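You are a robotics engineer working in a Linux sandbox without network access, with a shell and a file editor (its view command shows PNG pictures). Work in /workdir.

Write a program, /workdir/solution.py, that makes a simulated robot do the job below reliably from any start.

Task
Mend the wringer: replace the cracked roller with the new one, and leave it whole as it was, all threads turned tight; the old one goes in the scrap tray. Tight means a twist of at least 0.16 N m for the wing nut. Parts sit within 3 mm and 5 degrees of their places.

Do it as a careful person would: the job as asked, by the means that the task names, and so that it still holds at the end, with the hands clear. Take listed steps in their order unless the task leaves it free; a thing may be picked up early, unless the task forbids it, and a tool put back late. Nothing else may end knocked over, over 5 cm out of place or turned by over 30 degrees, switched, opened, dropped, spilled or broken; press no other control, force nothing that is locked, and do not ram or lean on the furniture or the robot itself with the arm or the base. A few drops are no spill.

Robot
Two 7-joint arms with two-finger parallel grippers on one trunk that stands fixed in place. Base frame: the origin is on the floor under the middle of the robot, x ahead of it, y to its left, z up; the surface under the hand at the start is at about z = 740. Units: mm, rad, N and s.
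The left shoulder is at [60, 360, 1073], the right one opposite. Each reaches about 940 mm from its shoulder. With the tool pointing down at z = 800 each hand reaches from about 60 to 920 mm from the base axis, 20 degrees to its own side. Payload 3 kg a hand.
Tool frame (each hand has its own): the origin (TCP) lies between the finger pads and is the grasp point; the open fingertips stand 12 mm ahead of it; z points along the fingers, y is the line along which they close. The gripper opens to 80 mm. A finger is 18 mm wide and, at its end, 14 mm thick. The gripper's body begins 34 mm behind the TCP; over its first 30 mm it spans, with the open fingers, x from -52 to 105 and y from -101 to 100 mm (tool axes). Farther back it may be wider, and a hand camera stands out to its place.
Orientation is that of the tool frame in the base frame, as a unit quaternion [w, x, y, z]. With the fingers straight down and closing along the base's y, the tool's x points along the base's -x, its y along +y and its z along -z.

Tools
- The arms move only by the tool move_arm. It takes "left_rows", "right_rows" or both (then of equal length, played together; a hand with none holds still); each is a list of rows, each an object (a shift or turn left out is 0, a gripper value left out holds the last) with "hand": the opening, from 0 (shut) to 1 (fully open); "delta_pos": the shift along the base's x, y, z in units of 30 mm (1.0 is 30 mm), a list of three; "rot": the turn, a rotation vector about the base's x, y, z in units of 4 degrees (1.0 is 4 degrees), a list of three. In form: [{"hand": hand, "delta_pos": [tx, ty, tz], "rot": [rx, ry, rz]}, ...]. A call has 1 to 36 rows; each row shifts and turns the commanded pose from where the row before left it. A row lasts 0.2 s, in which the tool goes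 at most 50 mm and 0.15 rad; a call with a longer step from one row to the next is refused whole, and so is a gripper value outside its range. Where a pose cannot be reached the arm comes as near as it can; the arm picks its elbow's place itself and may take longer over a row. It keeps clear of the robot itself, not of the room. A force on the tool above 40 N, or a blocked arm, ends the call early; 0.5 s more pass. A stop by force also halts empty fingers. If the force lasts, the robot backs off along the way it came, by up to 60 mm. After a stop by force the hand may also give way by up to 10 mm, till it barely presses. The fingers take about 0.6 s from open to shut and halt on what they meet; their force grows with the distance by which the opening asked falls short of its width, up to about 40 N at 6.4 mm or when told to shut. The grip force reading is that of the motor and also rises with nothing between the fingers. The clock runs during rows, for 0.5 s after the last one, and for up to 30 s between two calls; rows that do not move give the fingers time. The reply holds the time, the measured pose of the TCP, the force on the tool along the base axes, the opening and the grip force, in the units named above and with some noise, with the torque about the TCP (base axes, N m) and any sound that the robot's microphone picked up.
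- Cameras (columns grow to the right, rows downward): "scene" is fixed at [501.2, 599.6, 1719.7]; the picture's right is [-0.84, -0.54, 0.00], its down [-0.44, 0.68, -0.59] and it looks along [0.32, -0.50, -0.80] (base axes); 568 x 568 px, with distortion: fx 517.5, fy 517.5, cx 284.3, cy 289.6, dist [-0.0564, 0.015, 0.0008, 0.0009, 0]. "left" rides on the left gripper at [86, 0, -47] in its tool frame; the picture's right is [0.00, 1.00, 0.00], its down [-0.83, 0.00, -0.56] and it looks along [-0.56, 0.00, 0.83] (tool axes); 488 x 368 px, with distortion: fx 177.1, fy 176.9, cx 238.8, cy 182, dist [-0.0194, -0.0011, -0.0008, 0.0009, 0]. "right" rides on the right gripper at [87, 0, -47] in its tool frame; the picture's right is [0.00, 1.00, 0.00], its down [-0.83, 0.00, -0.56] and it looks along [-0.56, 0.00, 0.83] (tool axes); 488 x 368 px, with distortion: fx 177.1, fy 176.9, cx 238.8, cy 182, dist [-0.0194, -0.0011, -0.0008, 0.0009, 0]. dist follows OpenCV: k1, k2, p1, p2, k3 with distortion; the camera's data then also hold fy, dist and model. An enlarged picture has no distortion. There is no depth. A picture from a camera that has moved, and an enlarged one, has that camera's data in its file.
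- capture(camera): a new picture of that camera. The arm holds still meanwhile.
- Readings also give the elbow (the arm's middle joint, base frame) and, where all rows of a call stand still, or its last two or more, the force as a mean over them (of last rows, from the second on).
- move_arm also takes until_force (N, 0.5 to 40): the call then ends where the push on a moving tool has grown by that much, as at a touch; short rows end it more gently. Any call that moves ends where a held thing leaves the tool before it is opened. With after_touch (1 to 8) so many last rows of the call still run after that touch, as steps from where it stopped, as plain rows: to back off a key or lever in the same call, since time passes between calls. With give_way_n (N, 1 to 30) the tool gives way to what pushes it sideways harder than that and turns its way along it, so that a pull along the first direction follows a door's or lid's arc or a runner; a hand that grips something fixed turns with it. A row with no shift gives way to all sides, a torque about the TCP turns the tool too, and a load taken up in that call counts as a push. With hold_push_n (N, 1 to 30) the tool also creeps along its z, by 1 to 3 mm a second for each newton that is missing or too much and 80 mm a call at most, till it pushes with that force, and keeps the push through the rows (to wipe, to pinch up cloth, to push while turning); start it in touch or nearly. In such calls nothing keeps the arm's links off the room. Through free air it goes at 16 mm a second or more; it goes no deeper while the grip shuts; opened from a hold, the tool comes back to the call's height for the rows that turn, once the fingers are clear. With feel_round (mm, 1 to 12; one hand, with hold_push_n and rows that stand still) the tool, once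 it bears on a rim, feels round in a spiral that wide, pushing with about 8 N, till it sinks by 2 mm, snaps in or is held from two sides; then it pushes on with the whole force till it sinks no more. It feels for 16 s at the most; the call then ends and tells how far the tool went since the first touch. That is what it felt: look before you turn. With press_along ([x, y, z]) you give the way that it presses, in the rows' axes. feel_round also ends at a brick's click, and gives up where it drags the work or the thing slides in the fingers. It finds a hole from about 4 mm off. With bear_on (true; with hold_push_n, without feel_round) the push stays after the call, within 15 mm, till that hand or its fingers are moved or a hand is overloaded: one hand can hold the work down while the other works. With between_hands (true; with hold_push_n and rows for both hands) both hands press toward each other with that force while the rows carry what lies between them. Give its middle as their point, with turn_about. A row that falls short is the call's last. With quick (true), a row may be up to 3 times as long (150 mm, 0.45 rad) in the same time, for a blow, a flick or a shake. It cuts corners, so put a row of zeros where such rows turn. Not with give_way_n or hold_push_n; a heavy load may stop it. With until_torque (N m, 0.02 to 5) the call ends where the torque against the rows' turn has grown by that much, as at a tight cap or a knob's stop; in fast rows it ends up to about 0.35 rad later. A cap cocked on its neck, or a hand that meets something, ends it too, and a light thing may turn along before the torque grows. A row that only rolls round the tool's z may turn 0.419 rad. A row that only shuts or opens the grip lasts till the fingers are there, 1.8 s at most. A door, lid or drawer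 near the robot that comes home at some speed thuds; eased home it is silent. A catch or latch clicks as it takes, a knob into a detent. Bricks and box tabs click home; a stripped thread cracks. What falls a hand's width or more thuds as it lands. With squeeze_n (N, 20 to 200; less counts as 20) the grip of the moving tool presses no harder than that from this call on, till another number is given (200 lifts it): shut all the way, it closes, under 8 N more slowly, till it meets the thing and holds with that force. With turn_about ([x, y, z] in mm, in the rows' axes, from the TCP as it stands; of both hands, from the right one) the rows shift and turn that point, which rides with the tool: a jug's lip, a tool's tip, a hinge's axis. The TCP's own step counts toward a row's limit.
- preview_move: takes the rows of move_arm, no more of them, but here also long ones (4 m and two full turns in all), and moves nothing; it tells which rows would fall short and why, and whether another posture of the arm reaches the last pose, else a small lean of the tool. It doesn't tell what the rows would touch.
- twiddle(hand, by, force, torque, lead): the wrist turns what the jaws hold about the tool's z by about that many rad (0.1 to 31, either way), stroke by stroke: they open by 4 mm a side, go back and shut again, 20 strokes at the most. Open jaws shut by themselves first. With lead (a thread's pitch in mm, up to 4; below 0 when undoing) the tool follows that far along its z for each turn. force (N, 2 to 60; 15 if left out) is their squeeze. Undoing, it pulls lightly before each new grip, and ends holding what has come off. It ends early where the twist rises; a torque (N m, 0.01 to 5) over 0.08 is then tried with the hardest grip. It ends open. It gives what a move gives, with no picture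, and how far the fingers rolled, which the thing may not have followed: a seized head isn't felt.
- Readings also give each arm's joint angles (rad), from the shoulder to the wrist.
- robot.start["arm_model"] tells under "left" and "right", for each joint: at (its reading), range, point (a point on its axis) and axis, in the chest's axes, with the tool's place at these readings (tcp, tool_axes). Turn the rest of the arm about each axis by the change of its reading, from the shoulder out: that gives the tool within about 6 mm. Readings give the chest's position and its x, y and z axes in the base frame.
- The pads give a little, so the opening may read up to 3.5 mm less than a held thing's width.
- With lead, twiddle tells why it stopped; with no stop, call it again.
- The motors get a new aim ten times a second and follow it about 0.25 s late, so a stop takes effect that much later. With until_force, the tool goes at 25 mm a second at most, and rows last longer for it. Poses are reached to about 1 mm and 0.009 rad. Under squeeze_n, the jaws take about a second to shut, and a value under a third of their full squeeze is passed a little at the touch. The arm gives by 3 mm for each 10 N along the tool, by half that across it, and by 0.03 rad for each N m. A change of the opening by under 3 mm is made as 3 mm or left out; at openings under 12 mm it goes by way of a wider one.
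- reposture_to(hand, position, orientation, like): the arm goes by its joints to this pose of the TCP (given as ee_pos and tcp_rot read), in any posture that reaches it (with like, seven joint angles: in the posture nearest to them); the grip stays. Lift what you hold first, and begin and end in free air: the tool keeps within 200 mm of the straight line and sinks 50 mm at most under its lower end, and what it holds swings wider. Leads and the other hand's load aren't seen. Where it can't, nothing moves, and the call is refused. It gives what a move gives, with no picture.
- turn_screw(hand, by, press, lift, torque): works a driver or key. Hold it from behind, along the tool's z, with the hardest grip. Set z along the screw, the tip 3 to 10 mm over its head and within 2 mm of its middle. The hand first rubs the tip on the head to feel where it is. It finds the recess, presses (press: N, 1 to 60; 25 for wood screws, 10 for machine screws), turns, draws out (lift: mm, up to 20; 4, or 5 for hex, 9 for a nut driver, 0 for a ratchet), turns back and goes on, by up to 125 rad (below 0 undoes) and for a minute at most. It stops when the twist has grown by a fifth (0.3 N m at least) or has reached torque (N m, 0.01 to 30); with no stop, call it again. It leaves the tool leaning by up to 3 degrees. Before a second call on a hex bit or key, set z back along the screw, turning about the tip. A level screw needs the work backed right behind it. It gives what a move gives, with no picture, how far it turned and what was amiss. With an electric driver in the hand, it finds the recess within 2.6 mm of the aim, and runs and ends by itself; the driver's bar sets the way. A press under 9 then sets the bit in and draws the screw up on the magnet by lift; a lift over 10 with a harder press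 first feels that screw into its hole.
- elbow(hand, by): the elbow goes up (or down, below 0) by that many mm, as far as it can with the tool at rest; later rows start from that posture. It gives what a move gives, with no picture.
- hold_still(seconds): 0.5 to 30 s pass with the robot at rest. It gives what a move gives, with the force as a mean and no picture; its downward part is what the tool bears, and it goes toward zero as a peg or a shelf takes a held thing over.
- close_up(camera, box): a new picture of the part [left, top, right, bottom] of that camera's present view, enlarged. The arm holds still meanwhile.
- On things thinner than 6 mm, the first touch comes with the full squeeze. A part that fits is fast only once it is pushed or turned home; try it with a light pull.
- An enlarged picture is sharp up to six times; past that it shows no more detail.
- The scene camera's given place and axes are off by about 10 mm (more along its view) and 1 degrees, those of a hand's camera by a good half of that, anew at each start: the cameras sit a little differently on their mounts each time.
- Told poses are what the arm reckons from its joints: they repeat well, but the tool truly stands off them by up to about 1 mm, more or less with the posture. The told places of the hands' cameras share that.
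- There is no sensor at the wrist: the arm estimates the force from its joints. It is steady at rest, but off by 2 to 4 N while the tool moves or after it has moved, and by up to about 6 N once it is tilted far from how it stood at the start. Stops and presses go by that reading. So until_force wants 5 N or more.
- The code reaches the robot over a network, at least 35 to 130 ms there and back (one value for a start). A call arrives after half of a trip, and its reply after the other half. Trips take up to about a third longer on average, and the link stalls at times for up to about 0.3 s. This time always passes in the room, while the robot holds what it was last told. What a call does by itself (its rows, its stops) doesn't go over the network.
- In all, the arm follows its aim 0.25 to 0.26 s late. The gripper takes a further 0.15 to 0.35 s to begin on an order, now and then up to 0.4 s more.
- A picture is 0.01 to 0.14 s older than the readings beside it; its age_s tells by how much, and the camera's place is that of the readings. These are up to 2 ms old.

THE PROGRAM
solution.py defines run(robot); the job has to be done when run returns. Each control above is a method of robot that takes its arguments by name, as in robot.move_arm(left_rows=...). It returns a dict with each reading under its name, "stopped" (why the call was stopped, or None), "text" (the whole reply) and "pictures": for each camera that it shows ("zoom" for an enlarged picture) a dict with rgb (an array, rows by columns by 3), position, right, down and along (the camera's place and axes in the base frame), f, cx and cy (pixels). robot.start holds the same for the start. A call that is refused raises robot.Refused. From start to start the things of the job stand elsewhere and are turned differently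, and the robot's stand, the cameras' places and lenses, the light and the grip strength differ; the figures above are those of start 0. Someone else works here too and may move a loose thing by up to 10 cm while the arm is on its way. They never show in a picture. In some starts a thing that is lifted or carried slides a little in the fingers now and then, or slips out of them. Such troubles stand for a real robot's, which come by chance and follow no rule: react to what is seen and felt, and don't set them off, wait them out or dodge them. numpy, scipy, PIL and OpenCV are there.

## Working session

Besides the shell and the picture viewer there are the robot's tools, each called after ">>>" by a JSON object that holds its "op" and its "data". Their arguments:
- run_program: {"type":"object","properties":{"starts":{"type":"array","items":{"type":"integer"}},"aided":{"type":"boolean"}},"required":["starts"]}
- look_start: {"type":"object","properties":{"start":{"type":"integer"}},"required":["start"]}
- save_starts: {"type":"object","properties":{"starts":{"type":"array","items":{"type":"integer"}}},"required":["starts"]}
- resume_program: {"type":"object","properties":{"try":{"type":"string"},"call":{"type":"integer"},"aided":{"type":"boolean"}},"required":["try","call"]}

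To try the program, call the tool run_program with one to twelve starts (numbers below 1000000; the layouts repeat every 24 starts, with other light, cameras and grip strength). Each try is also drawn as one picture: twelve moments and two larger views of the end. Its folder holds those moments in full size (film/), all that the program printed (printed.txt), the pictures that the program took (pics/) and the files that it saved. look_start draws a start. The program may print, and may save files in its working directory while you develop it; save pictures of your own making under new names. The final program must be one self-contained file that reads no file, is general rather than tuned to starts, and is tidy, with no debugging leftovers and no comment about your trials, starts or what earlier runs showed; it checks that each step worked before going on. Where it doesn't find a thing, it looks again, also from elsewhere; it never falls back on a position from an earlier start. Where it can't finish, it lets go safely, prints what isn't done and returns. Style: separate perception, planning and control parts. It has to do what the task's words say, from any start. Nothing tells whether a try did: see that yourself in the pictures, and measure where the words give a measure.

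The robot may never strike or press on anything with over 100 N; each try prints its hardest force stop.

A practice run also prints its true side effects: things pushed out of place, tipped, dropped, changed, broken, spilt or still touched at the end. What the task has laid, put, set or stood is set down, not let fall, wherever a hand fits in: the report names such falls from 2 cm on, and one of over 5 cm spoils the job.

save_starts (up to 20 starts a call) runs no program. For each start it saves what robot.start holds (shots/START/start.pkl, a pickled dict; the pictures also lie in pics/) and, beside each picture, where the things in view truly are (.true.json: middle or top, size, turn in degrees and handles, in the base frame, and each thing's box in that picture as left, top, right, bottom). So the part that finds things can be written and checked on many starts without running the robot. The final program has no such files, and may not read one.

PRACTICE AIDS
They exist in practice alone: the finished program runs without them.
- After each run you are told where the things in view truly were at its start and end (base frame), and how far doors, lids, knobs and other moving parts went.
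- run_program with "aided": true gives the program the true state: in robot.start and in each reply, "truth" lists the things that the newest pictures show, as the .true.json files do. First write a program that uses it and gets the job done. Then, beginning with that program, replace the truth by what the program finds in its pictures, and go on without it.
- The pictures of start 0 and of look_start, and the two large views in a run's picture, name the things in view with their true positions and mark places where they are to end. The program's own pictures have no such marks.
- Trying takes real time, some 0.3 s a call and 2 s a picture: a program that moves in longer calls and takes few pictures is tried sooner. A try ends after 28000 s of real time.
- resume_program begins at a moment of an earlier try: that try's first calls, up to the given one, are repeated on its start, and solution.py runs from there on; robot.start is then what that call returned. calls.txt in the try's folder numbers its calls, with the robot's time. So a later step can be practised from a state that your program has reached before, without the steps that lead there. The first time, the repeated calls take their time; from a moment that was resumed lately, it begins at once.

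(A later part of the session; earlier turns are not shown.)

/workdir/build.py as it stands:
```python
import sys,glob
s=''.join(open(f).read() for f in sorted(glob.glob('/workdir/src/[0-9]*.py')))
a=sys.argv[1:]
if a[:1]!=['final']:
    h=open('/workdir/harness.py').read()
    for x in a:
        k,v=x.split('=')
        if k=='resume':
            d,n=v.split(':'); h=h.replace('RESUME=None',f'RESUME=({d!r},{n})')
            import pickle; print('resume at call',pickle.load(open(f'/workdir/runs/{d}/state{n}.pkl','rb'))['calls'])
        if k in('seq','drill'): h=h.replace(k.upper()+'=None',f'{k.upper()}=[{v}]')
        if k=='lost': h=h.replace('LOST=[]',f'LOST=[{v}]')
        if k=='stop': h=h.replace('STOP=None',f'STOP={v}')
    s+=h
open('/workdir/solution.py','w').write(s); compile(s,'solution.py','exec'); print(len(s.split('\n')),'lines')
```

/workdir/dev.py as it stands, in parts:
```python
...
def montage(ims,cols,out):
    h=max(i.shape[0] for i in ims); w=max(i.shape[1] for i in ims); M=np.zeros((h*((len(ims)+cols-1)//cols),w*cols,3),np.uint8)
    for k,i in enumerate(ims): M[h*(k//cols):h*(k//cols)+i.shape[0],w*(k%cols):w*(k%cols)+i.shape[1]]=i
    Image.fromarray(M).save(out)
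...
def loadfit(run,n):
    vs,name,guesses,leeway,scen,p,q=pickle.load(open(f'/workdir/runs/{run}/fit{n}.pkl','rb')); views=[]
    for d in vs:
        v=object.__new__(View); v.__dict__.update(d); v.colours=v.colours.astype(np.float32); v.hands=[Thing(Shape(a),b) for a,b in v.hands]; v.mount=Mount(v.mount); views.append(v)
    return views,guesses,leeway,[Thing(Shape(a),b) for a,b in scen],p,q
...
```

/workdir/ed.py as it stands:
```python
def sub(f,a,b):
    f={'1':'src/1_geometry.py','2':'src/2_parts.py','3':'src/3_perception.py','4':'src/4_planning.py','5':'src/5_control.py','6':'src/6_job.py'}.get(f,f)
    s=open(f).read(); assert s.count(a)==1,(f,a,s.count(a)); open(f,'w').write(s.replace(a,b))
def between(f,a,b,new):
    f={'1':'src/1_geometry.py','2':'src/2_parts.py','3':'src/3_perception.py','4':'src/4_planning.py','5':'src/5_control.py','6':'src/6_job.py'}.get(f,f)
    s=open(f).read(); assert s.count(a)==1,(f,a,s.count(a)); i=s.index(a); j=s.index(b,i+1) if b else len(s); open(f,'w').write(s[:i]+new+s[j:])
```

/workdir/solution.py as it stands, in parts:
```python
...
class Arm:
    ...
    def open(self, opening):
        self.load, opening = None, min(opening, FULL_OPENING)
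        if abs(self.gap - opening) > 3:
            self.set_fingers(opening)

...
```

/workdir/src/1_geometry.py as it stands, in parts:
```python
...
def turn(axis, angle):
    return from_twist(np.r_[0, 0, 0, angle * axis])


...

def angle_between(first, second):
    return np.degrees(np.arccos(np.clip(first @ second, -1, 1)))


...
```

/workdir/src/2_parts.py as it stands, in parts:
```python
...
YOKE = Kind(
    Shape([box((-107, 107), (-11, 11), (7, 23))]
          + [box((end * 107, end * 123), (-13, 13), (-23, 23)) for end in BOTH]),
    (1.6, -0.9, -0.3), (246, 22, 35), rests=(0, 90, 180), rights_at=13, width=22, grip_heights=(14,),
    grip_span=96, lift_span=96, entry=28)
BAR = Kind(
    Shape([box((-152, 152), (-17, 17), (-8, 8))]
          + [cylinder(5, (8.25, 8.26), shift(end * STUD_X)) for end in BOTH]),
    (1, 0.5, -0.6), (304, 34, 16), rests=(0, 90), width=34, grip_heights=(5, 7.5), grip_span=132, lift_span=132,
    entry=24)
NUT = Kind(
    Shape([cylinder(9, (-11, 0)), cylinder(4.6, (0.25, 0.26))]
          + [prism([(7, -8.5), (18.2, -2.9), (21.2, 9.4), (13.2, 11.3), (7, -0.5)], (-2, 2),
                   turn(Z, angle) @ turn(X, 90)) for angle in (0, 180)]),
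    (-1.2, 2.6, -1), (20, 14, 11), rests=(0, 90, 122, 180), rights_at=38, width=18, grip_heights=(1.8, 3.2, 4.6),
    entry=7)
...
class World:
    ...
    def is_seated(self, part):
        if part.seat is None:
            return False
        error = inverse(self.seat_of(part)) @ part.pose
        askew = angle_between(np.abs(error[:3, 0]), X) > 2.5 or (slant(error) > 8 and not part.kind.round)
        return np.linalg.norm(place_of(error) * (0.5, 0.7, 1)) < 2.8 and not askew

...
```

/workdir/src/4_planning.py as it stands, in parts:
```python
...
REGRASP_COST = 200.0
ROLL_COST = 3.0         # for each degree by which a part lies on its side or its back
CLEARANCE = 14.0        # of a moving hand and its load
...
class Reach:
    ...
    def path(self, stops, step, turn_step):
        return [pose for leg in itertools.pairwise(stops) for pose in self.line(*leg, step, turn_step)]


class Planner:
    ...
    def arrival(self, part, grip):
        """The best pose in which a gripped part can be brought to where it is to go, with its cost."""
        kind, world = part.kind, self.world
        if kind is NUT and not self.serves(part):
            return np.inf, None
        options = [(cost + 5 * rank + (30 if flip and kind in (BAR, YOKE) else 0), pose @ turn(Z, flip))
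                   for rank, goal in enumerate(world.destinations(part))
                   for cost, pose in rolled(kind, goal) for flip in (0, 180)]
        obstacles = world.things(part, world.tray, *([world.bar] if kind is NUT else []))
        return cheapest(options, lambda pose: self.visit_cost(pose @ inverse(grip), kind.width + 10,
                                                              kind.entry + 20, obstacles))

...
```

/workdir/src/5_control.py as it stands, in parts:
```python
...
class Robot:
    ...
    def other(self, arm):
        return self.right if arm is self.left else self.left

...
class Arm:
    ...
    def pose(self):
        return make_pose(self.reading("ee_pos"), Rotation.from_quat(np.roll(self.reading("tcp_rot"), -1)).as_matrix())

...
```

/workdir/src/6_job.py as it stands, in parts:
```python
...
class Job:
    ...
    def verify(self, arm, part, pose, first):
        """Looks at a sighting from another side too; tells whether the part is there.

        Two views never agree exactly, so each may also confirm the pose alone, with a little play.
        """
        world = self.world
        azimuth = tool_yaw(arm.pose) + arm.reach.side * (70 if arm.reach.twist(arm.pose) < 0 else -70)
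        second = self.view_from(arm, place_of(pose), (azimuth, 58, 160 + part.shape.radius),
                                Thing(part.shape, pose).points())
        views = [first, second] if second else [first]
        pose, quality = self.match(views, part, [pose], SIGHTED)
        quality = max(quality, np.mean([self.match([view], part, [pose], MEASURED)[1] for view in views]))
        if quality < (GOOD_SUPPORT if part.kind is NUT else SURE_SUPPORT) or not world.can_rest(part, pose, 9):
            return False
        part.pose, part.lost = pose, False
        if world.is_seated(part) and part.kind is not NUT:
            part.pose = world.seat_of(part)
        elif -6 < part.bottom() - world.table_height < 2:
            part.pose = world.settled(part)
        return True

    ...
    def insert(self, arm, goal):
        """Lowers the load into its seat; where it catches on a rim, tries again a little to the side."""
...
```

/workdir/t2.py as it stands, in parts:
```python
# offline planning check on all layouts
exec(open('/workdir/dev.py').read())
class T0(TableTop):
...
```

```bash
cd /workdir; python3 - <<'E'
import sys; sys.path.insert(0,'/workdir')
from ed import *
sub('6',"""        part.pose, part.lost = pose, False
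        if world.is_seated(part) and part.kind is not NUT:""","""        part.pose, part.lost = pose if part.pose is None else same_way_round(pose, part.pose), False
        if world.is_seated(part) and part.kind is not NUT:""")
sub('1','''def angle_between(''','''def same_way_round(pose, other):
    """A pose, turned end for end if that brings its x axis nearer to the other's."""
    return pose @ turn(Z, 180) if pose[:3, 0] @ other[:3, 0] < 0 else pose


def angle_between(''')
sub('4',"(30 if flip and kind in (BAR, YOKE) else 0)","(FLIP_COST if flip and kind in (BAR, YOKE) else 0)")
sub('4',"ROLL_COST = 3.0 ","FLIP_COST = 60.0        # of building a part in end for end\nROLL_COST = 3.0 ")
E
export OMP_NUM_THREADS=1 OPENBLAS_NUM_THREADS=1; (python3 t2.py 0 1 2 3 4 5 6 7 8 9 10 11 > /tmp/a.txt & python3 t2.py 12 13 14 15 16 17 18 19 20 21 22 23 > /tmp/b.txt; wait); cat /tmp/a.txt /tmp/b.txt | cut -c1-260
```

```text
0 K[ 14. 492.] l35(-106,528,60) r25(-94,-216,30) r63[o-11 t6](38,-516,15) l78[o1 t6](-142,0,90) | r36[o12 t12] l20[o12 t0] l22[o1 t6] r26[o-11 t6] l0 r0  34s
1 K[ 16. 492.] l35(-116,528,90) r28(88,-432,105) r41(40,-516,-15) l55(76,468,165) | r20[o12 t0] l9[o12 t0] l0 r0 l0 r0  35s
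2 K[-106.  432.] l30(2,480,90) r36(-94,-204,30) l75(-154,-12,90) l66(-82,432,90) | r31[o12 t24] l13[o12 t0] l9 l11 l0 r6  25s
3 K[ 16. 492.] l21(-116,324,90) r20(-104,-264,60) r34(40,-468,30) l55(16,468,180) | r115[o-12 t0] l302[o-72 t6]~[-98. -17.]l7[o12 t0] l0 r0 l0 r0  36s
4 K[ 26. 492.] l19(-106,216,120) r25(-106,-384,75) r61[o-11 t6](38,-480,15) l76[o1 t6](-142,420,90) | r85[o23 t19] l51[o-12 t0] l22[o1 t6] r26[o-11 t6] l0 r0  20s
5 K[ 52. 492.] l17(-116,240,90) r21(-92,-228,15) l56(40,492,165) l53(-152,0,90) | r15[o12 t6] l25[o0 t0] l0 l0 l0 r0  22s
6 K[ 14. 492.] l35(-118,408,105) r37(-94,-204,15) l73(-154,0,90) l64(26,480,165) | r37[o12 t24] l24[o12 t6] l9 l11 l0 r6  37s
7 K[ 16. 492.] l25(-116,384,90) r21(-92,-228,15) r40(40,-516,15) r51(-116,-384,90) | r22[o12 t0] l15[o12 t0] r0 r0 l0 r0  22s
8 K[ 52. 492.] l19(-116,264,90) r30(76,-468,105) r54(28,-540,-15) l39(-116,456,90) | r7[o12 t0] l71[o-12 t13] l0 r0 l0 r0  21s
9 K[ 16. 492.] l32(-104,180,135) r22(-104,-228,30) r39(40,-528,15) r47(-116,-396,90) | r20[o24 t0] l23[o12 t0] r0 r0 l0 r0  34s
10 K[ 14. 492.] l37(-106,96,180) r35(-106,-444,90) l88(-154,-96,90) l79(26,516,150) | r31[o12 t24] l19[o12 t0] l11[o-12 t0] l11 l0 r6  24s
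11 K[ 16. 492.] l38(-104,84,180) r24(-92,-216,15) r46(40,-528,-0) l55(88,468,165) | r7[o12 t0] l13[o12 t0] l0 r0 l0 r0  39s
12 K[ 14. 492.] l19(-106,216,120) r28(-94,-228,15) l73(-154,0,90) l60(-106,432,90) | r51[o12 t24] l43[o12 t18] l9 l11 l0 r6  29s
13 K[ 16. 492.] l36(-68,528,180) r30(-92,-468,90) l60(-152,0,90) l62(64,468,180) | r26[o12 t18] l10[o12 t0] l0 l0 l0 r0  43s
14 K[ 16. 492.] l25(-116,384,90) r30(-92,-456,75) r39(40,-528,15) r59(52,-456,15) | r7[o12 t0] r70[o22 t13] r0 r0 l0 r0  25s
15 K[-104.  432.] l24(-104,204,120) r21(-104,-252,60) l60(-152,-12,90) r51(-116,-444,90) | r26[o12 t6] l7[o12 t0] r10 l0 l0 r0  23s
16 K[ 16. 492.] l20(-116,228,90) r22(-92,-228,15) r39(52,-528,15) r53(-152,0,90) | r7[o12 t0] l21[o12 t0] r0 r0 l0 r0  15s
17 K[ 16. 492.] l25(-116,384,90) r29(28,-456,90) r58(40,-528,-15) r53(-152,0,90) | r24[o24 t0] r28[o23 t6] r0 r0 l0 r0  23s
18 K[-104.  432.] l30(16,480,90) r30(-8,-468,105) r48(52,-528,15) r53(-152,0,90) | r7[o12 t0] l15[o12 t0] r0 r0 l0 r0  21s
19 K[ 14. 492.] l41(-106,528,60) r30(-82,-468,105) r66(26,-528,15) r64(-142,0,90) | r13[o12 t6] l31[o12 t0] r9 r14[o1 t6] l6 r0  35s
20 K[ 16. 492.] l35(-116,528,90) r29(-104,-444,90) r38(40,-516,15) r53(-152,12,90) | r14[o12 t0] l26[o12 t0] r0 r0 l0 r0  36s
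21 K[ 16. 492.] l21(-116,312,90) r25(-92,-216,15) r39(40,-528,15) r56(40,-456,15) | r7[o12 t0] l305[o-72 t6]~[-93. -37.]r9[o12 t0] r0 r0 l0 r0  34s
22 K[ 52. 492.] l20(-116,228,90) r31(-116,-468,90) r55(52,-540,-0) r53(-152,0,90) | r7[o12 t0] l27[o12 t6] r0 r0 l0 r0  21s
23 K[ 52. 492.] l20(-116,228,90) r24(-104,-216,30) r44(40,-528,-15) r53(-152,0,90) | r7[o12 t0] l23[o12 t0] r0 r0 l0 r0  23s
```

```bash
cd /workdir; rm -rf old/src_v16; cp -r src old/src_v16; python3 build.py final; cat > lint.py <<'E'
import ast,re,collections,builtins
s=open('/workdir/solution.py').read(); t=ast.parse(s)
for i,l in enumerate(s.split('\n'),1):
    if len(l)>120 or l!=l.rstrip(): print('line',i,len(l))
words=collections.Counter(re.findall(r'[A-Za-z_]\w*',s))
for n in ast.walk(t):
    if isinstance(n,(ast.FunctionDef,ast.ClassDef)) and words[n.name]<2 and not n.name.startswith('__'): print('unused',n.name)
    if isinstance(n,(ast.Import,ast.ImportFrom)):
        for a in n.names:
            if words[a.asname or a.name]<2: print('unused import',a.name)
    if isinstance(n,ast.Name) and isinstance(n.ctx,ast.Store) and words[n.id]<2 and n.id!='_': print('unused name',n.id,n.lineno)
    if isinstance(n,ast.Attribute) and isinstance(n.ctx,ast.Store) and words[n.attr]<2: print('unused attr',n.attr)
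    if isinstance(n,ast.FunctionDef):
        loads={m.id for m in ast.walk(n) if isinstance(m,ast.Name) and isinstance(m.ctx,ast.Load)}
        for m in ast.walk(n):
            if isinstance(m,ast.Name) and isinstance(m.ctx,ast.Store) and m.id not in loads and m.id!='_': print('unused local',n.name,m.id)
        for a in n.args.args:
            if a.arg not in loads and a.arg!='self': print('unused arg',n.name,a.arg)
stores={m.id for m in ast.walk(t) if isinstance(m,ast.Name) and isinstance(m.ctx,ast.Store)}|{m.name for m in ast.walk(t) if isinstance(m,(ast.FunctionDef,ast.ClassDef))}|{m.arg for m in ast.walk(t) if isinstance(m,ast.arg)}|{(a.asname or a.name) for m in ast.walk(t) if isinstance(m,(ast.Import,ast.ImportFrom)) for a in m.names}|{m.name for m in ast.walk(t) if isinstance(m,ast.ExceptHandler)}
for m in ast.walk(t):
    if isinstance(m,ast.Name) and isinstance(m.ctx,ast.Load) and m.id not in stores and not hasattr(builtins,m.id): print('undefined',m.id,m.lineno)
print(re.findall(r'(?i).*\b(?:open\(.[a-z/]|pickle|truth|debug|todo|trial|layout)\b.*',s))
E
python3 lint.py
```

```text
2249 lines
[]
```

>>> {"op": "run_program", "data": {"starts": [234,235,236,237,238,239,240,241,242,243,244,245]}}

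```text
start 234: the program ran to its end; ended at 1015 s after 550 calls; force stops 0; side effects: none; picture: runs/070_start234/film.png
truly, at the start (base frame, mm): new roller middle [574.0, 314.0, 762.0], turned 87.0 degrees; bearing yoke middle [720.0, -50.0, 875.0], turned -90.0 degrees; pressure bar middle [720.0, -50.0, 906.0], turned -90.0 degrees; wing nut middle [720.0, 84.0, 926.0], turned -90.0 degrees; wing nut middle [720.0, -184.0, 926.0], turned -90.0 degrees; cracked roller middle [720.0, -50.0, 844.0], turned -90.0 degrees; scrap top [795.0, -366.0, 744.0], turned -5.0 degrees
truly, at the end (base frame, mm): new roller middle [719.0, -51.0, 844.0], turned 90.0 degrees; bearing yoke middle [721.0, -50.0, 875.0], turned -90.0 degrees; pressure bar middle [720.0, -51.0, 906.0], turned -90.0 degrees; wing nut middle [720.0, 84.0, 926.0], turned 29.0 degrees; wing nut middle [720.0, -184.0, 926.0], turned 159.0 degrees; cracked roller middle [796.0, -371.0, 766.0], turned 175.0 degrees; scrap top [795.0, -367.0, 744.0], turned -5.0 degrees; scrap tray middle [795.0, -367.0, 752.0], turned -5.0 degrees
truly, parts that move: wringer crank turns from 0 (shut) to 360 (open) degrees: 0 at the start, -0.1 to 0 on the way, -0.1 at the end
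The wringer is mended.

start 235: the program ran to its end; ended at 1074 s after 568 calls; force stops 0; side effects: none; picture: runs/070_start235/film.png
truly, at the start (base frame, mm): new roller middle [705.0, 256.0, 768.0], turned 165.0 degrees; bearing yoke middle [770.0, -50.0, 875.0], turned -90.0 degrees; pressure bar middle [770.0, -50.0, 906.0], turned -90.0 degrees; wing nut middle [770.0, 84.0, 926.0], turned -90.0 degrees; wing nut middle [770.0, -184.0, 926.0], turned -90.0 degrees; cracked roller middle [770.0, -50.0, 844.0], turned -90.0 degrees; scrap top [773.0, -372.0, 744.0], turned -11.0 degrees; wringer crank middle [770.0, -68.0, 797.0], turned to 0.0 degrees (shut 0.0, open 360.0)
truly, at the end (base frame, mm): new roller middle [769.0, -51.0, 844.0], turned 90.0 degrees; bearing yoke middle [770.0, -49.0, 874.0], turned -90.0 degrees; pressure bar middle [770.0, -49.0, 905.0], turned -90.0 degrees; wing nut middle [770.0, 84.0, 926.0], turned 31.0 degrees; wing nut middle [770.0, -184.0, 926.0], turned 155.0 degrees; cracked roller middle [774.0, -372.0, 766.0], turned 168.0 degrees; scrap top [774.0, -372.0, 744.0], turned -11.0 degrees; scrap tray middle [774.0, -372.0, 752.0], turned -11.0 degrees
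truly, parts that move: wringer crank turns from 0 (shut) to 360 (open) degrees: 0 at the start, -1 to 0 on the way, -1 at the end
The wringer is mended.

start 236: the program ran to its end; ended at 1651 s after 1115 calls; force stops 0; side effects: none; picture: runs/070_start236/film.png
truly, at the start (base frame, mm): new roller middle [636.0, 220.0, 767.0], turned -30.0 degrees; bearing yoke middle [720.0, -100.0, 875.0], turned -90.0 degrees; pressure bar middle [720.0, -100.0, 906.0], turned -90.0 degrees; wing nut middle [720.0, 34.0, 926.0], turned -90.0 degrees; wing nut middle [720.0, -234.0, 926.0], turned -90.0 degrees; cracked roller middle [720.0, -100.0, 844.0], turned -90.0 degrees; scrap top [694.0, -395.0, 744.0], turned -16.0 degrees; scrap tray middle [694.0, -395.0, 752.0], turned -16.0 degrees; wringer crank middle [720.0, -118.0, 797.0], turned to 0.0 degrees (shut 0.0, open 360.0)
truly, at the end (base frame, mm): new roller middle [721.0, -99.0, 844.0], turned -90.0 degrees; bearing yoke middle [720.0, -99.0, 874.0], turned -90.0 degrees; pressure bar middle [721.0, -99.0, 905.0], turned -90.0 degrees; wing nut middle [720.0, 34.0, 926.0], turned 25.0 degrees; wing nut middle [720.0, -234.0, 926.0], turned 67.0 degrees; cracked roller middle [695.0, -394.0, 766.0], turned 164.0 degrees; scrap top [694.0, -395.0, 744.0], turned -16.0 degrees; scrap tray middle [694.0, -395.0, 752.0], turned -16.0 degrees; wringer crank middle [720.0, -118.0, 797.0], turned to 0.1 degrees (shut 0.0, open 360.0)
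truly, parts that move: wringer crank turns from 0 (shut) to 360 (open) degrees: 0 at the start, 0 to 0.1 on the way, 0.1 at the end
Setback (put the cracked roller in the scrap tray): the cracked roller does not stay where it is seen.
Setback (put the cracked roller in the scrap tray): the cracked roller does not stay where it is seen.
Setback (put the cracked roller in the scrap tray): the cracked roller does not stay where it is seen.
Setback (put the cracked roller in the scrap tray): the cracked roller does not stay where it is seen.
Setback (put the cracked roller in the scrap tray): the cracked roller does not stay where it is seen.
Setback (put the cracked roller in the scrap tray): the cracked roller does not stay where it is seen.
Setback (put the cracked roller in the scrap tray): the cracked roller does not stay where it is seen.
Setback (put the cracked roller in the scrap tray): the cracked roller does not stay where it is seen.
Setback (put the cracked roller in the scrap tray): the cracked roller does not stay where it is seen.
Setback (screw on the right wing nut): the thread of the right wing nut did not catch.
The wringer is mended.

start 237: the program ran to its end; ended at 1090 s after 565 calls; force stops 0; side effects: none; picture: runs/070_start237/film.png
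truly, at the start (base frame, mm): new roller middle [684.0, 89.0, 762.0], turned 22.0 degrees; bearing yoke middle [720.0, -100.0, 875.0], turned -90.0 degrees; pressure bar middle [720.0, -100.0, 906.0], turned -90.0 degrees; wing nut middle [720.0, 34.0, 926.0], turned -90.0 degrees; wing nut middle [720.0, -234.0, 926.0], turned -90.0 degrees; cracked roller middle [720.0, -100.0, 844.0], turned -90.0 degrees; scrap top [753.0, -436.0, 744.0], turned 10.0 degrees
truly, at the end (base frame, mm): new roller middle [721.0, -100.0, 844.0], turned 90.0 degrees; bearing yoke middle [721.0, -99.0, 874.0], turned -90.0 degrees; pressure bar middle [720.0, -100.0, 905.0], turned -90.0 degrees; wing nut middle [720.0, 34.0, 926.0], turned 26.0 degrees; wing nut middle [720.0, -234.0, 926.0], turned 110.0 degrees; cracked roller middle [752.0, -435.0, 766.0], turned -170.0 degrees; scrap top [753.0, -436.0, 744.0], turned 10.0 degrees; scrap tray middle [753.0, -436.0, 752.0], turned 10.0 degrees; wringer crank middle [720.0, -118.0, 797.0], turned to 0.0 degrees (shut 0.0, open 360.0)
truly, parts that move: wringer crank turns from 0 (shut) to 360 (open) degrees: 0 at the start, 0 to 0 on the way, 0 at the end
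The wringer is mended.

start 238: the program ran to its end; ended at 1033 s after 553 calls; force stops 0; side effects: none; picture: runs/070_start238/film.png
truly, at the start (base frame, mm): new roller middle [811.0, 281.0, 770.0], turned -166.0 degrees; bearing yoke middle [720.0, -50.0, 875.0], turned -90.0 degrees; pressure bar middle [720.0, -50.0, 906.0], turned -90.0 degrees; wing nut middle [720.0, 84.0, 926.0], turned -90.0 degrees; wing nut middle [720.0, -184.0, 926.0], turned -90.0 degrees; cracked roller middle [720.0, -50.0, 844.0], turned -90.0 degrees; scrap top [712.0, -391.0, 744.0], turned -28.0 degrees; wringer crank middle [720.0, -68.0, 797.0], turned to 0.0 degrees (shut 0.0, open 360.0)
truly, at the end (base frame, mm): new roller middle [721.0, -49.0, 844.0], turned -90.0 degrees; bearing yoke middle [720.0, -49.0, 874.0], turned -90.0 degrees; pressure bar middle [720.0, -49.0, 905.0], turned -90.0 degrees; wing nut middle [720.0, 84.0, 926.0], turned 31.0 degrees; wing nut middle [720.0, -184.0, 926.0], turned 156.0 degrees; cracked roller middle [712.0, -393.0, 766.0], turned 151.0 degrees; scrap top [712.0, -392.0, 744.0], turned -28.0 degrees; scrap tray middle [712.0, -392.0, 752.0], turned -28.0 degrees
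truly, parts that move: wringer crank turns from 0 (shut) to 360 (open) degrees: 0 at the start, 0 to 0 on the way, -0 at the end
The wringer is mended.

start 239: the program ran to its end; ended at 1015 s after 555 calls; force stops 0; side effects: none; picture: runs/070_start239/film.png
truly, at the start (base frame, mm): new roller middle [790.0, 278.0, 770.0], turned 0.0 degrees; bearing yoke middle [720.0, -50.0, 875.0], turned -90.0 degrees; pressure bar middle [720.0, -50.0, 906.0], turned -90.0 degrees; wing nut middle [720.0, 84.0, 926.0], turned -90.0 degrees; wing nut middle [720.0, -184.0, 926.0], turned -90.0 degrees; cracked roller middle [720.0, -50.0, 844.0], turned -90.0 degrees; scrap top [788.0, -403.0, 744.0], turned -1.0 degrees; wringer crank middle [720.0, -68.0, 797.0], turned to 0.0 degrees (shut 0.0, open 360.0)
truly, at the end (base frame, mm): new roller middle [721.0, -50.0, 844.0], turned -90.0 degrees; bearing yoke middle [720.0, -50.0, 875.0], turned -90.0 degrees; pressure bar middle [719.0, -49.0, 906.0], turned -90.0 degrees; wing nut middle [720.0, 84.0, 926.0], turned 30.0 degrees; wing nut middle [720.0, -184.0, 926.0], turned -39.0 degrees; cracked roller middle [789.0, -403.0, 766.0], turned 178.0 degrees; scrap top [789.0, -403.0, 744.0], turned -1.0 degrees; scrap tray middle [789.0, -403.0, 752.0], turned -1.0 degrees
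truly, parts that move: wringer crank turns from 0 (shut) to 360 (open) degrees: 0 at the start, 0 to 0.9 on the way, 0.9 at the end
The wringer is mended.

start 240: the program ran to its end; ended at 1219 s after 628 calls; force stops 0; side effects: none; picture: runs/070_start240/film.png
truly, at the start (base frame, mm): new roller middle [678.0, 302.0, 766.0], turned -142.0 degrees; bearing yoke middle [770.0, 0.0, 875.0], turned -90.0 degrees; pressure bar middle [770.0, 0.0, 906.0], turned -90.0 degrees; wing nut middle [770.0, 134.0, 926.0], turned -90.0 degrees; wing nut middle [770.0, -134.0, 926.0], turned -90.0 degrees; cracked roller middle [770.0, 0.0, 844.0], turned -90.0 degrees; scrap top [835.0, -327.0, 744.0], turned 9.0 degrees
truly, at the end (base frame, mm): new roller middle [770.0, 0.0, 844.0], turned 90.0 degrees; bearing yoke middle [770.0, 0.0, 875.0], turned -90.0 degrees; pressure bar middle [771.0, 1.0, 906.0], turned -90.0 degrees; wing nut middle [770.0, 134.0, 926.0], turned 39.0 degrees; wing nut middle [770.0, -134.0, 926.0], turned 140.0 degrees; cracked roller middle [838.0, -325.0, 766.0], turned 9.0 degrees; scrap top [835.0, -327.0, 744.0], turned 9.0 degrees; scrap tray middle [835.0, -327.0, 752.0], turned 9.0 degrees
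truly, parts that move: wringer crank turns from 0 (shut) to 360 (open) degrees: 0 at the start, -0.1 to 0 on the way, -0.1 at the end
Setback (take off the bearing yoke): the bearing yoke slipped out of the fingers.
Setback (fit the bearing yoke): the bearing yoke slipped out of the fingers.
Setback (screw on the right wing nut): the right wing nut slipped out of the fingers.
The wringer is mended.

start 241: the program ran to its end; ended at 1095 s after 571 calls; force stops 0; side effects: none; picture: runs/070_start241/film.png
truly, at the start (base frame, mm): new roller middle [595.0, 209.0, 762.0], turned 73.0 degrees; bearing yoke middle [720.0, 0.0, 875.0], turned -90.0 degrees; pressure bar middle [720.0, 0.0, 906.0], turned -90.0 degrees; wing nut middle [720.0, 134.0, 926.0], turned -90.0 degrees; wing nut middle [720.0, -134.0, 926.0], turned -90.0 degrees; cracked roller middle [720.0, 0.0, 844.0], turned -90.0 degrees; scrap top [790.0, -268.0, 744.0], turned 19.0 degrees; wringer crank middle [720.0, -18.0, 797.0], turned to 0.0 degrees (shut 0.0, open 360.0)
truly, at the end (base frame, mm): new roller middle [720.0, 0.0, 844.0], turned 90.0 degrees; bearing yoke middle [720.0, 1.0, 874.0], turned -90.0 degrees; pressure bar middle [720.0, 0.0, 905.0], turned -90.0 degrees; wing nut middle [720.0, 134.0, 926.0], turned 8.0 degrees; wing nut middle [720.0, -134.0, 926.0], turned 151.0 degrees; cracked roller middle [789.0, -267.0, 766.0], turned -160.0 degrees; scrap top [790.0, -268.0, 744.0], turned 19.0 degrees; scrap tray middle [790.0, -268.0, 752.0], turned 19.0 degrees
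truly, parts that move: wringer crank turns from 0 (shut) to 360 (open) degrees: 0 at the start, -0.1 to 0 on the way, -0.1 at the end
Setback (fit the new roller): the new roller slipped out of the fingers.
The wringer is mended.

start 242: the program ran to its end; ended at 1040 s after 563 calls; force stops 0; side effects: none; picture: runs/070_start242/film.png
truly, at the start (base frame, mm): new roller middle [576.0, 403.0, 762.0], turned -85.0 degrees; bearing yoke middle [770.0, 50.0, 875.0], turned -90.0 degrees; pressure bar middle [770.0, 50.0, 906.0], turned -90.0 degrees; wing nut middle [770.0, 184.0, 926.0], turned -90.0 degrees; wing nut middle [770.0, -84.0, 926.0], turned -90.0 degrees; cracked roller middle [770.0, 50.0, 844.0], turned -90.0 degrees; scrap top [773.0, -282.0, 744.0], turned 5.0 degrees
truly, at the end (base frame, mm): new roller middle [771.0, 51.0, 844.0], turned -90.0 degrees; bearing yoke middle [770.0, 49.0, 875.0], turned -90.0 degrees; pressure bar middle [770.0, 50.0, 906.0], turned -90.0 degrees; wing nut middle [770.0, 184.0, 926.0], turned 40.0 degrees; wing nut middle [770.0, -84.0, 926.0], turned -140.0 degrees; cracked roller middle [774.0, -277.0, 766.0], turned -175.0 degrees; scrap top [773.0, -282.0, 744.0], turned 5.0 degrees; scrap tray middle [773.0, -282.0, 752.0], turned 5.0 degrees
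truly, parts that move: wringer crank turns from 0 (shut) to 360 (open) degrees: 0 at the start, -0.4 to 0 on the way, -0.4 at the end
The wringer is mended.

start 243: the program ran to its end; ended at 1294 s after 681 calls; force stops 0; side effects: none; picture: runs/070_start243/film.png
truly, at the start (base frame, mm): new roller middle [701.0, 194.0, 762.0], turned 10.0 degrees; bearing yoke middle [720.0, 0.0, 875.0], turned -90.0 degrees; pressure bar middle [720.0, 0.0, 906.0], turned -90.0 degrees; wing nut middle [720.0, 134.0, 926.0], turned -90.0 degrees; wing nut middle [720.0, -134.0, 926.0], turned -90.0 degrees; cracked roller middle [720.0, 0.0, 844.0], turned -90.0 degrees; scrap top [860.0, -235.0, 744.0], turned 30.0 degrees
truly, at the end (base frame, mm): new roller middle [720.0, 0.0, 844.0], turned 90.0 degrees; bearing yoke middle [720.0, 0.0, 875.0], turned -90.0 degrees; pressure bar middle [721.0, 0.0, 906.0], turned -90.0 degrees; wing nut middle [720.0, 134.0, 926.0], turned 38.0 degrees; wing nut middle [720.0, -134.0, 926.0], turned -19.0 degrees; cracked roller middle [853.0, -240.0, 766.0], turned 31.0 degrees; scrap top [860.0, -235.0, 744.0], turned 30.0 degrees
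truly, parts that move: wringer crank turns from 0 (shut) to 360 (open) degrees: 0 at the start, -0.3 to 0 on the way, -0.3 at the end
Setback (fit the bearing yoke): the bearing yoke slipped out of the fingers.
Setback (screw on the left wing nut): the thread of the left wing nut did not catch.
Setback (screw on the right wing nut): the thread of the right wing nut did not catch.
The wringer is mended.

start 244: the program ran to its end; ended at 1088 s after 572 calls; force stops 0; side effects: none; picture: runs/070_start244/film.png
truly, at the start (base frame, mm): new roller middle [848.0, 334.0, 770.0], turned -13.0 degrees; bearing yoke middle [770.0, 0.0, 875.0], turned -90.0 degrees; pressure bar middle [770.0, 0.0, 906.0], turned -90.0 degrees; wing nut middle [770.0, 134.0, 926.0], turned -90.0 degrees; wing nut middle [770.0, -134.0, 926.0], turned -90.0 degrees; cracked roller middle [770.0, 0.0, 844.0], turned -90.0 degrees; scrap top [894.0, -289.0, 744.0], turned 2.0 degrees
truly, at the end (base frame, mm): new roller middle [769.0, 1.0, 844.0], turned -90.0 degrees; bearing yoke middle [770.0, -1.0, 874.0], turned -90.0 degrees; pressure bar middle [769.0, 0.0, 905.0], turned -90.0 degrees; wing nut middle [770.0, 134.0, 926.0], turned 39.0 degrees; wing nut middle [770.0, -134.0, 926.0], turned 160.0 degrees; cracked roller middle [885.0, -288.0, 766.0], turned 2.0 degrees
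truly, parts that move: wringer crank turns from 0 (shut) to 360 (open) degrees: 0 at the start, -0.4 to 0 on the way, -0.4 at the end
The wringer is mended.

start 245: the program ran to its end; ended at 1039 s after 556 calls; force stops 0; side effects: none; picture: runs/070_start245/film.png
truly, at the start (base frame, mm): new roller middle [820.0, 344.0, 770.0], turned -23.0 degrees; bearing yoke middle [720.0, 50.0, 875.0], turned -90.0 degrees; pressure bar middle [720.0, 50.0, 906.0], turned -90.0 degrees; wing nut middle [720.0, 184.0, 926.0], turned -90.0 degrees; wing nut middle [720.0, -84.0, 926.0], turned -90.0 degrees; cracked roller middle [720.0, 50.0, 844.0], turned -90.0 degrees; scrap top [781.0, -323.0, 744.0], turned 6.0 degrees; wringer crank middle [720.0, 32.0, 797.0], turned to 0.0 degrees (shut 0.0, open 360.0); scrap tray middle [781.0, -323.0, 752.0], turned 6.0 degrees
truly, at the end (base frame, mm): new roller middle [720.0, 51.0, 844.0], turned -90.0 degrees; bearing yoke middle [721.0, 50.0, 875.0], turned -90.0 degrees; pressure bar middle [721.0, 49.0, 906.0], turned -90.0 degrees; wing nut middle [720.0, 184.0, 926.0], turned 67.0 degrees; wing nut middle [720.0, -84.0, 926.0], turned 167.0 degrees; cracked roller middle [780.0, -319.0, 766.0], turned -174.0 degrees; scrap top [782.0, -322.0, 744.0], turned 6.0 degrees; scrap tray middle [782.0, -322.0, 752.0], turned 6.0 degrees
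truly, parts that move: wringer crank turns from 0 (shut) to 360 (open) degrees: 0 at the start, 0 to 0.1 on the way, 0.1 at the end
The wringer is mended.
```

```bash
cd /workdir; cp solution.py old/final_v16.py; python3 build.py stop=6; grep -n "close_up" runs/070_start236/calls.txt | sed -n 30,44p | cut -c1-150
```

```text
2367 lines
238:238 405.5 s close_up
241:241 409.5 s close_up
244:244 418.7 s close_up
248:248 423.1 s close_up
249:249 423.2 s close_up
250:250 423.3 s close_up
251:251 423.5 s close_up
252:252 423.6 s close_up
255:255 427.3 s close_up
257:257 433.4 s close_up
261:261 437.7 s close_up
262:262 437.8 s close_up
263:263 438.0 s close_up
264:264 438.1 s close_up
265:265 438.3 s close_up
```

>>> {"op": "run_program", "data": {"starts": [236]}}

```text
start 236: the program ran to its end; ended at 515 s after 319 calls; force stops 0; side effects: none; picture: runs/071_start236/film.png
truly, at the start (base frame, mm): new roller middle [636.0, 220.0, 767.0], turned -30.0 degrees; bearing yoke middle [720.0, -100.0, 875.0], turned -90.0 degrees; pressure bar middle [720.0, -100.0, 906.0], turned -90.0 degrees; wing nut middle [720.0, 34.0, 926.0], turned -90.0 degrees; wing nut middle [720.0, -234.0, 926.0], turned -90.0 degrees; cracked roller middle [720.0, -100.0, 844.0], turned -90.0 degrees; scrap top [694.0, -395.0, 744.0], turned -16.0 degrees; scrap tray middle [694.0, -395.0, 752.0], turned -16.0 degrees; wringer crank middle [720.0, -118.0, 797.0], turned to 0.0 degrees (shut 0.0, open 360.0)
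truly, at the end (base frame, mm): new roller middle [636.0, 220.0, 767.0], turned -30.0 degrees; bearing yoke middle [568.0, -102.0, 763.0], turned -90.0 degrees; pressure bar middle [772.0, -594.0, 748.0], turned -165.0 degrees; wing nut middle [603.0, 67.0, 751.0], turned 120.0 degrees; wing nut middle [615.0, -549.0, 751.0], turned -105.0 degrees; cracked roller middle [695.0, -395.0, 766.0], turned 165.0 degrees; scrap top [694.0, -395.0, 744.0], turned -16.0 degrees; scrap tray middle [694.0, -395.0, 752.0], turned -16.0 degrees; wringer crank middle [720.0, -118.0, 797.0], turned to 0.7 degrees (shut 0.0, open 360.0)
truly, parts that move: wringer crank turns from 0 (shut) to 360 (open) degrees: 0 at the start, 0 to 0.7 on the way, 0.7 at the end
Setback (put the cracked roller in the scrap tray): the cracked roller does not stay where it is seen.
The wringer is mended.
```

```bash
cd /workdir; grep -A200 "STEP 5" runs/071_start236/log.txt | grep -E "fit|Setback" | grep -v "q=0\.[0-4]" | cut -c1-150 | head -34; n=$(grep -A200 "STEP 5" runs/071_start236/log.txt | grep -E "confirm roller" | sed -E 's/ *fit([0-9]+).*/\1/' | tr '\n' ' '); echo $n; python3 - $n <<'E'
from dev import *
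ims=[np.array(Image.open(f'runs/071_start236/fit{n}.jpg')) for n in (sys.argv[1],sys.argv[2],sys.argv[-1])]
vs=loadfit('071_start236',int(sys.argv[1]))[0]; ims.append(np.clip(np.exp(vs[0].colours)-30,0,255).astype(np.uint8)[::-1,::-1])
montage(ims,2,'/tmp/m.png')
E
```

```text
  fit43 revisit tray q=0.87 [694.4 -395.1 740.6|164.0 p1.4 r0.4] from [690.3 -395.7 740.9|162.5 p1.6 r0.3] n1 0.1s
  fit44 confirm roller q=0.52 [719.0 -99.7 844.1|90.0 p0.0 r0.0] from [720.4 -99.9 844.0|90.0 p0.0 r0.0] n1 0.1s
  fit49 sightings roller q=0.90 [720.6 -99.3 845.1|89.8 p-0.1 r-0.0] from [720.4 -99.9 844.0|90.0 p0.0 r0.0] n1 0.1s
  fit53 <genexpr> roller q=0.84 [721.5 -98.6 844.0|90.0 p0.1 r-2.6] from [720.6 -99.3 845.1|89.8 p-0.1 r-0.0] n1 0.1s
  fit54 <genexpr> roller q=0.88 [720.7 -99.4 845.0|90.0 p0.1 r-2.5] from [721.5 -98.6 844.0|90.0 p0.1 r-2.6] n1 0.1s
  fit55 <genexpr> roller q=0.88 [721.5 -98.6 844.3|90.0 p-0.1 r-2.7] from [721.5 -98.6 844.0|90.0 p0.1 r-2.6] n1 0.1s
  fit56 confirm roller q=0.56 [720.2 -99.5 844.4|89.5 p0.1 r0.0] from [720.4 -99.9 844.0|90.0 p0.0 r0.0] n1 0.1s
  fit61 sightings roller q=0.72 [720.3 -99.7 844.9|89.9 p-0.0 r-0.0] from [720.4 -99.9 844.0|90.0 p0.0 r0.0] n1 0.1s
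  fit65 <genexpr> roller q=0.77 [721.4 -98.6 843.8|90.1 p0.0 r-4.7] from [720.3 -99.7 844.9|89.9 p-0.0 r-0.0] n1 0.1s
  fit66 <genexpr> roller q=0.73 [720.4 -99.6 844.7|90.0 p0.1 r-4.7] from [721.4 -98.6 843.8|90.1 p0.0 r-4.7] n1 0.1s
  fit67 <genexpr> roller q=0.88 [721.4 -98.6 844.2|90.1 p-0.0 r-4.7] from [721.4 -98.6 843.8|90.1 p0.0 r-4.7] n1 0.1s
  fit68 confirm roller q=0.53 [719.7 -98.5 844.3|89.6 p0.1 r0.0] from [720.4 -99.9 844.0|90.0 p0.0 r0.0] n1 0.1s
  fit73 sightings roller q=0.83 [720.2 -99.5 845.1|89.8 p0.0 r-0.0] from [720.4 -99.9 844.0|90.0 p0.0 r0.0] n1 0.1s
  fit74 sightings roller q=0.55 [714.2 -95.9 852.9|82.8 p-8.9 r-1.1] from [720.4 -99.9 866.0|90.0 p-10.2 r0.0] n1 0.1s
  fit77 <genexpr> roller q=0.82 [721.5 -98.7 843.7|90.1 p0.2 r-0.2] from [720.2 -99.5 845.1|89.8 p0.0 r-0.0] n1 0.1s
  fit78 <genexpr> roller q=0.84 [720.4 -99.5 844.9|90.0 p0.2 r-0.2] from [721.5 -98.7 843.7|90.1 p0.2 r-0.2] n1 0.1s
  fit79 <genexpr> roller q=0.86 [721.4 -98.8 844.4|90.0 p0.0 r-0.2] from [721.5 -98.7 843.7|90.1 p0.2 r-0.2] n1 0.1s
  fit80 confirm roller q=0.52 [719.1 -99.6 844.1|90.0 p0.0 r0.0] from [720.4 -99.9 844.0|90.0 p0.0 r0.0] n1 0.1s
Setback (put the cracked roller in the scrap tray): the cracked roller does not stay where it is seen.
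  fit85 sightings roller q=0.86 [720.7 -99.2 844.7|89.5 p-0.5 r-0.1] from [720.4 -99.9 844.0|90.0 p0.0 r0.0] n1 0.1s
  fit89 <genexpr> roller q=0.82 [721.6 -98.6 843.9|90.1 p-0.0 r-2.3] from [720.7 -99.2 844.7|89.5 p-0.5 r-0.1] n1 0.1s
  fit90 <genexpr> roller q=0.84 [720.8 -99.5 844.6|89.9 p0.0 r-2.3] from [721.6 -98.6 843.9|90.1 p-0.0 r-2.3] n1 0.1s
  fit91 <genexpr> roller q=0.84 [721.6 -98.6 844.6|90.0 p-0.2 r-2.4] from [721.6 -98.6 843.9|90.1 p-0.0 r-2.3] n1 0.1s
  fit92 revisit tray q=0.84 [694.2 -394.9 740.1|164.0 p0.9 r-0.1] from [694.4 -395.1 740.0|164.0 p0.0 r0.0] n1 0.1s
  fit93 confirm roller q=0.58 [720.3 -99.6 844.3|89.4 p0.2 r-0.0] from [720.4 -99.9 844.0|90.0 p0.0 r0.0] n1 0.1s
  fit94 inspect_grip roller q=0.98 [720.9 -99.5 919.6|89.9 p0.2 r0.1] from [720.3 -99.5 919.9|89.5 p0.3 r0.0] n5 0.4s
  fit95 inspect_grip roller q=0.87 [693.7 -395.2 800.9|-16.0 p-1.4 r0.1] from [693.8 -394.7 800.9|-16.2 p-0.2 r0.1] n5 0.4s
  fit96 confirm tray q=0.94 [694.9 -394.8 740.8|164.0 p-0.1 r-0.0] from [694.2 -394.9 740.0|164.0 p0.0 r0.0] n1 0.1s
  fit97 confirm roller q=0.95 [694.8 -394.4 766.8|-15.1 p-0.8 r-0.2] from [694.7 -394.6 766.4|-15.8 p0.2 r-0.2] n2 0.1s
  fit98 confirm tray q=0.92 [691.0 -393.9 740.9|164.1 p0.2 r-0.1] from [694.9 -394.8 740.0|164.0 p0.0 r0.0] n1 0.1s
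44 56 68 80 93 97
```

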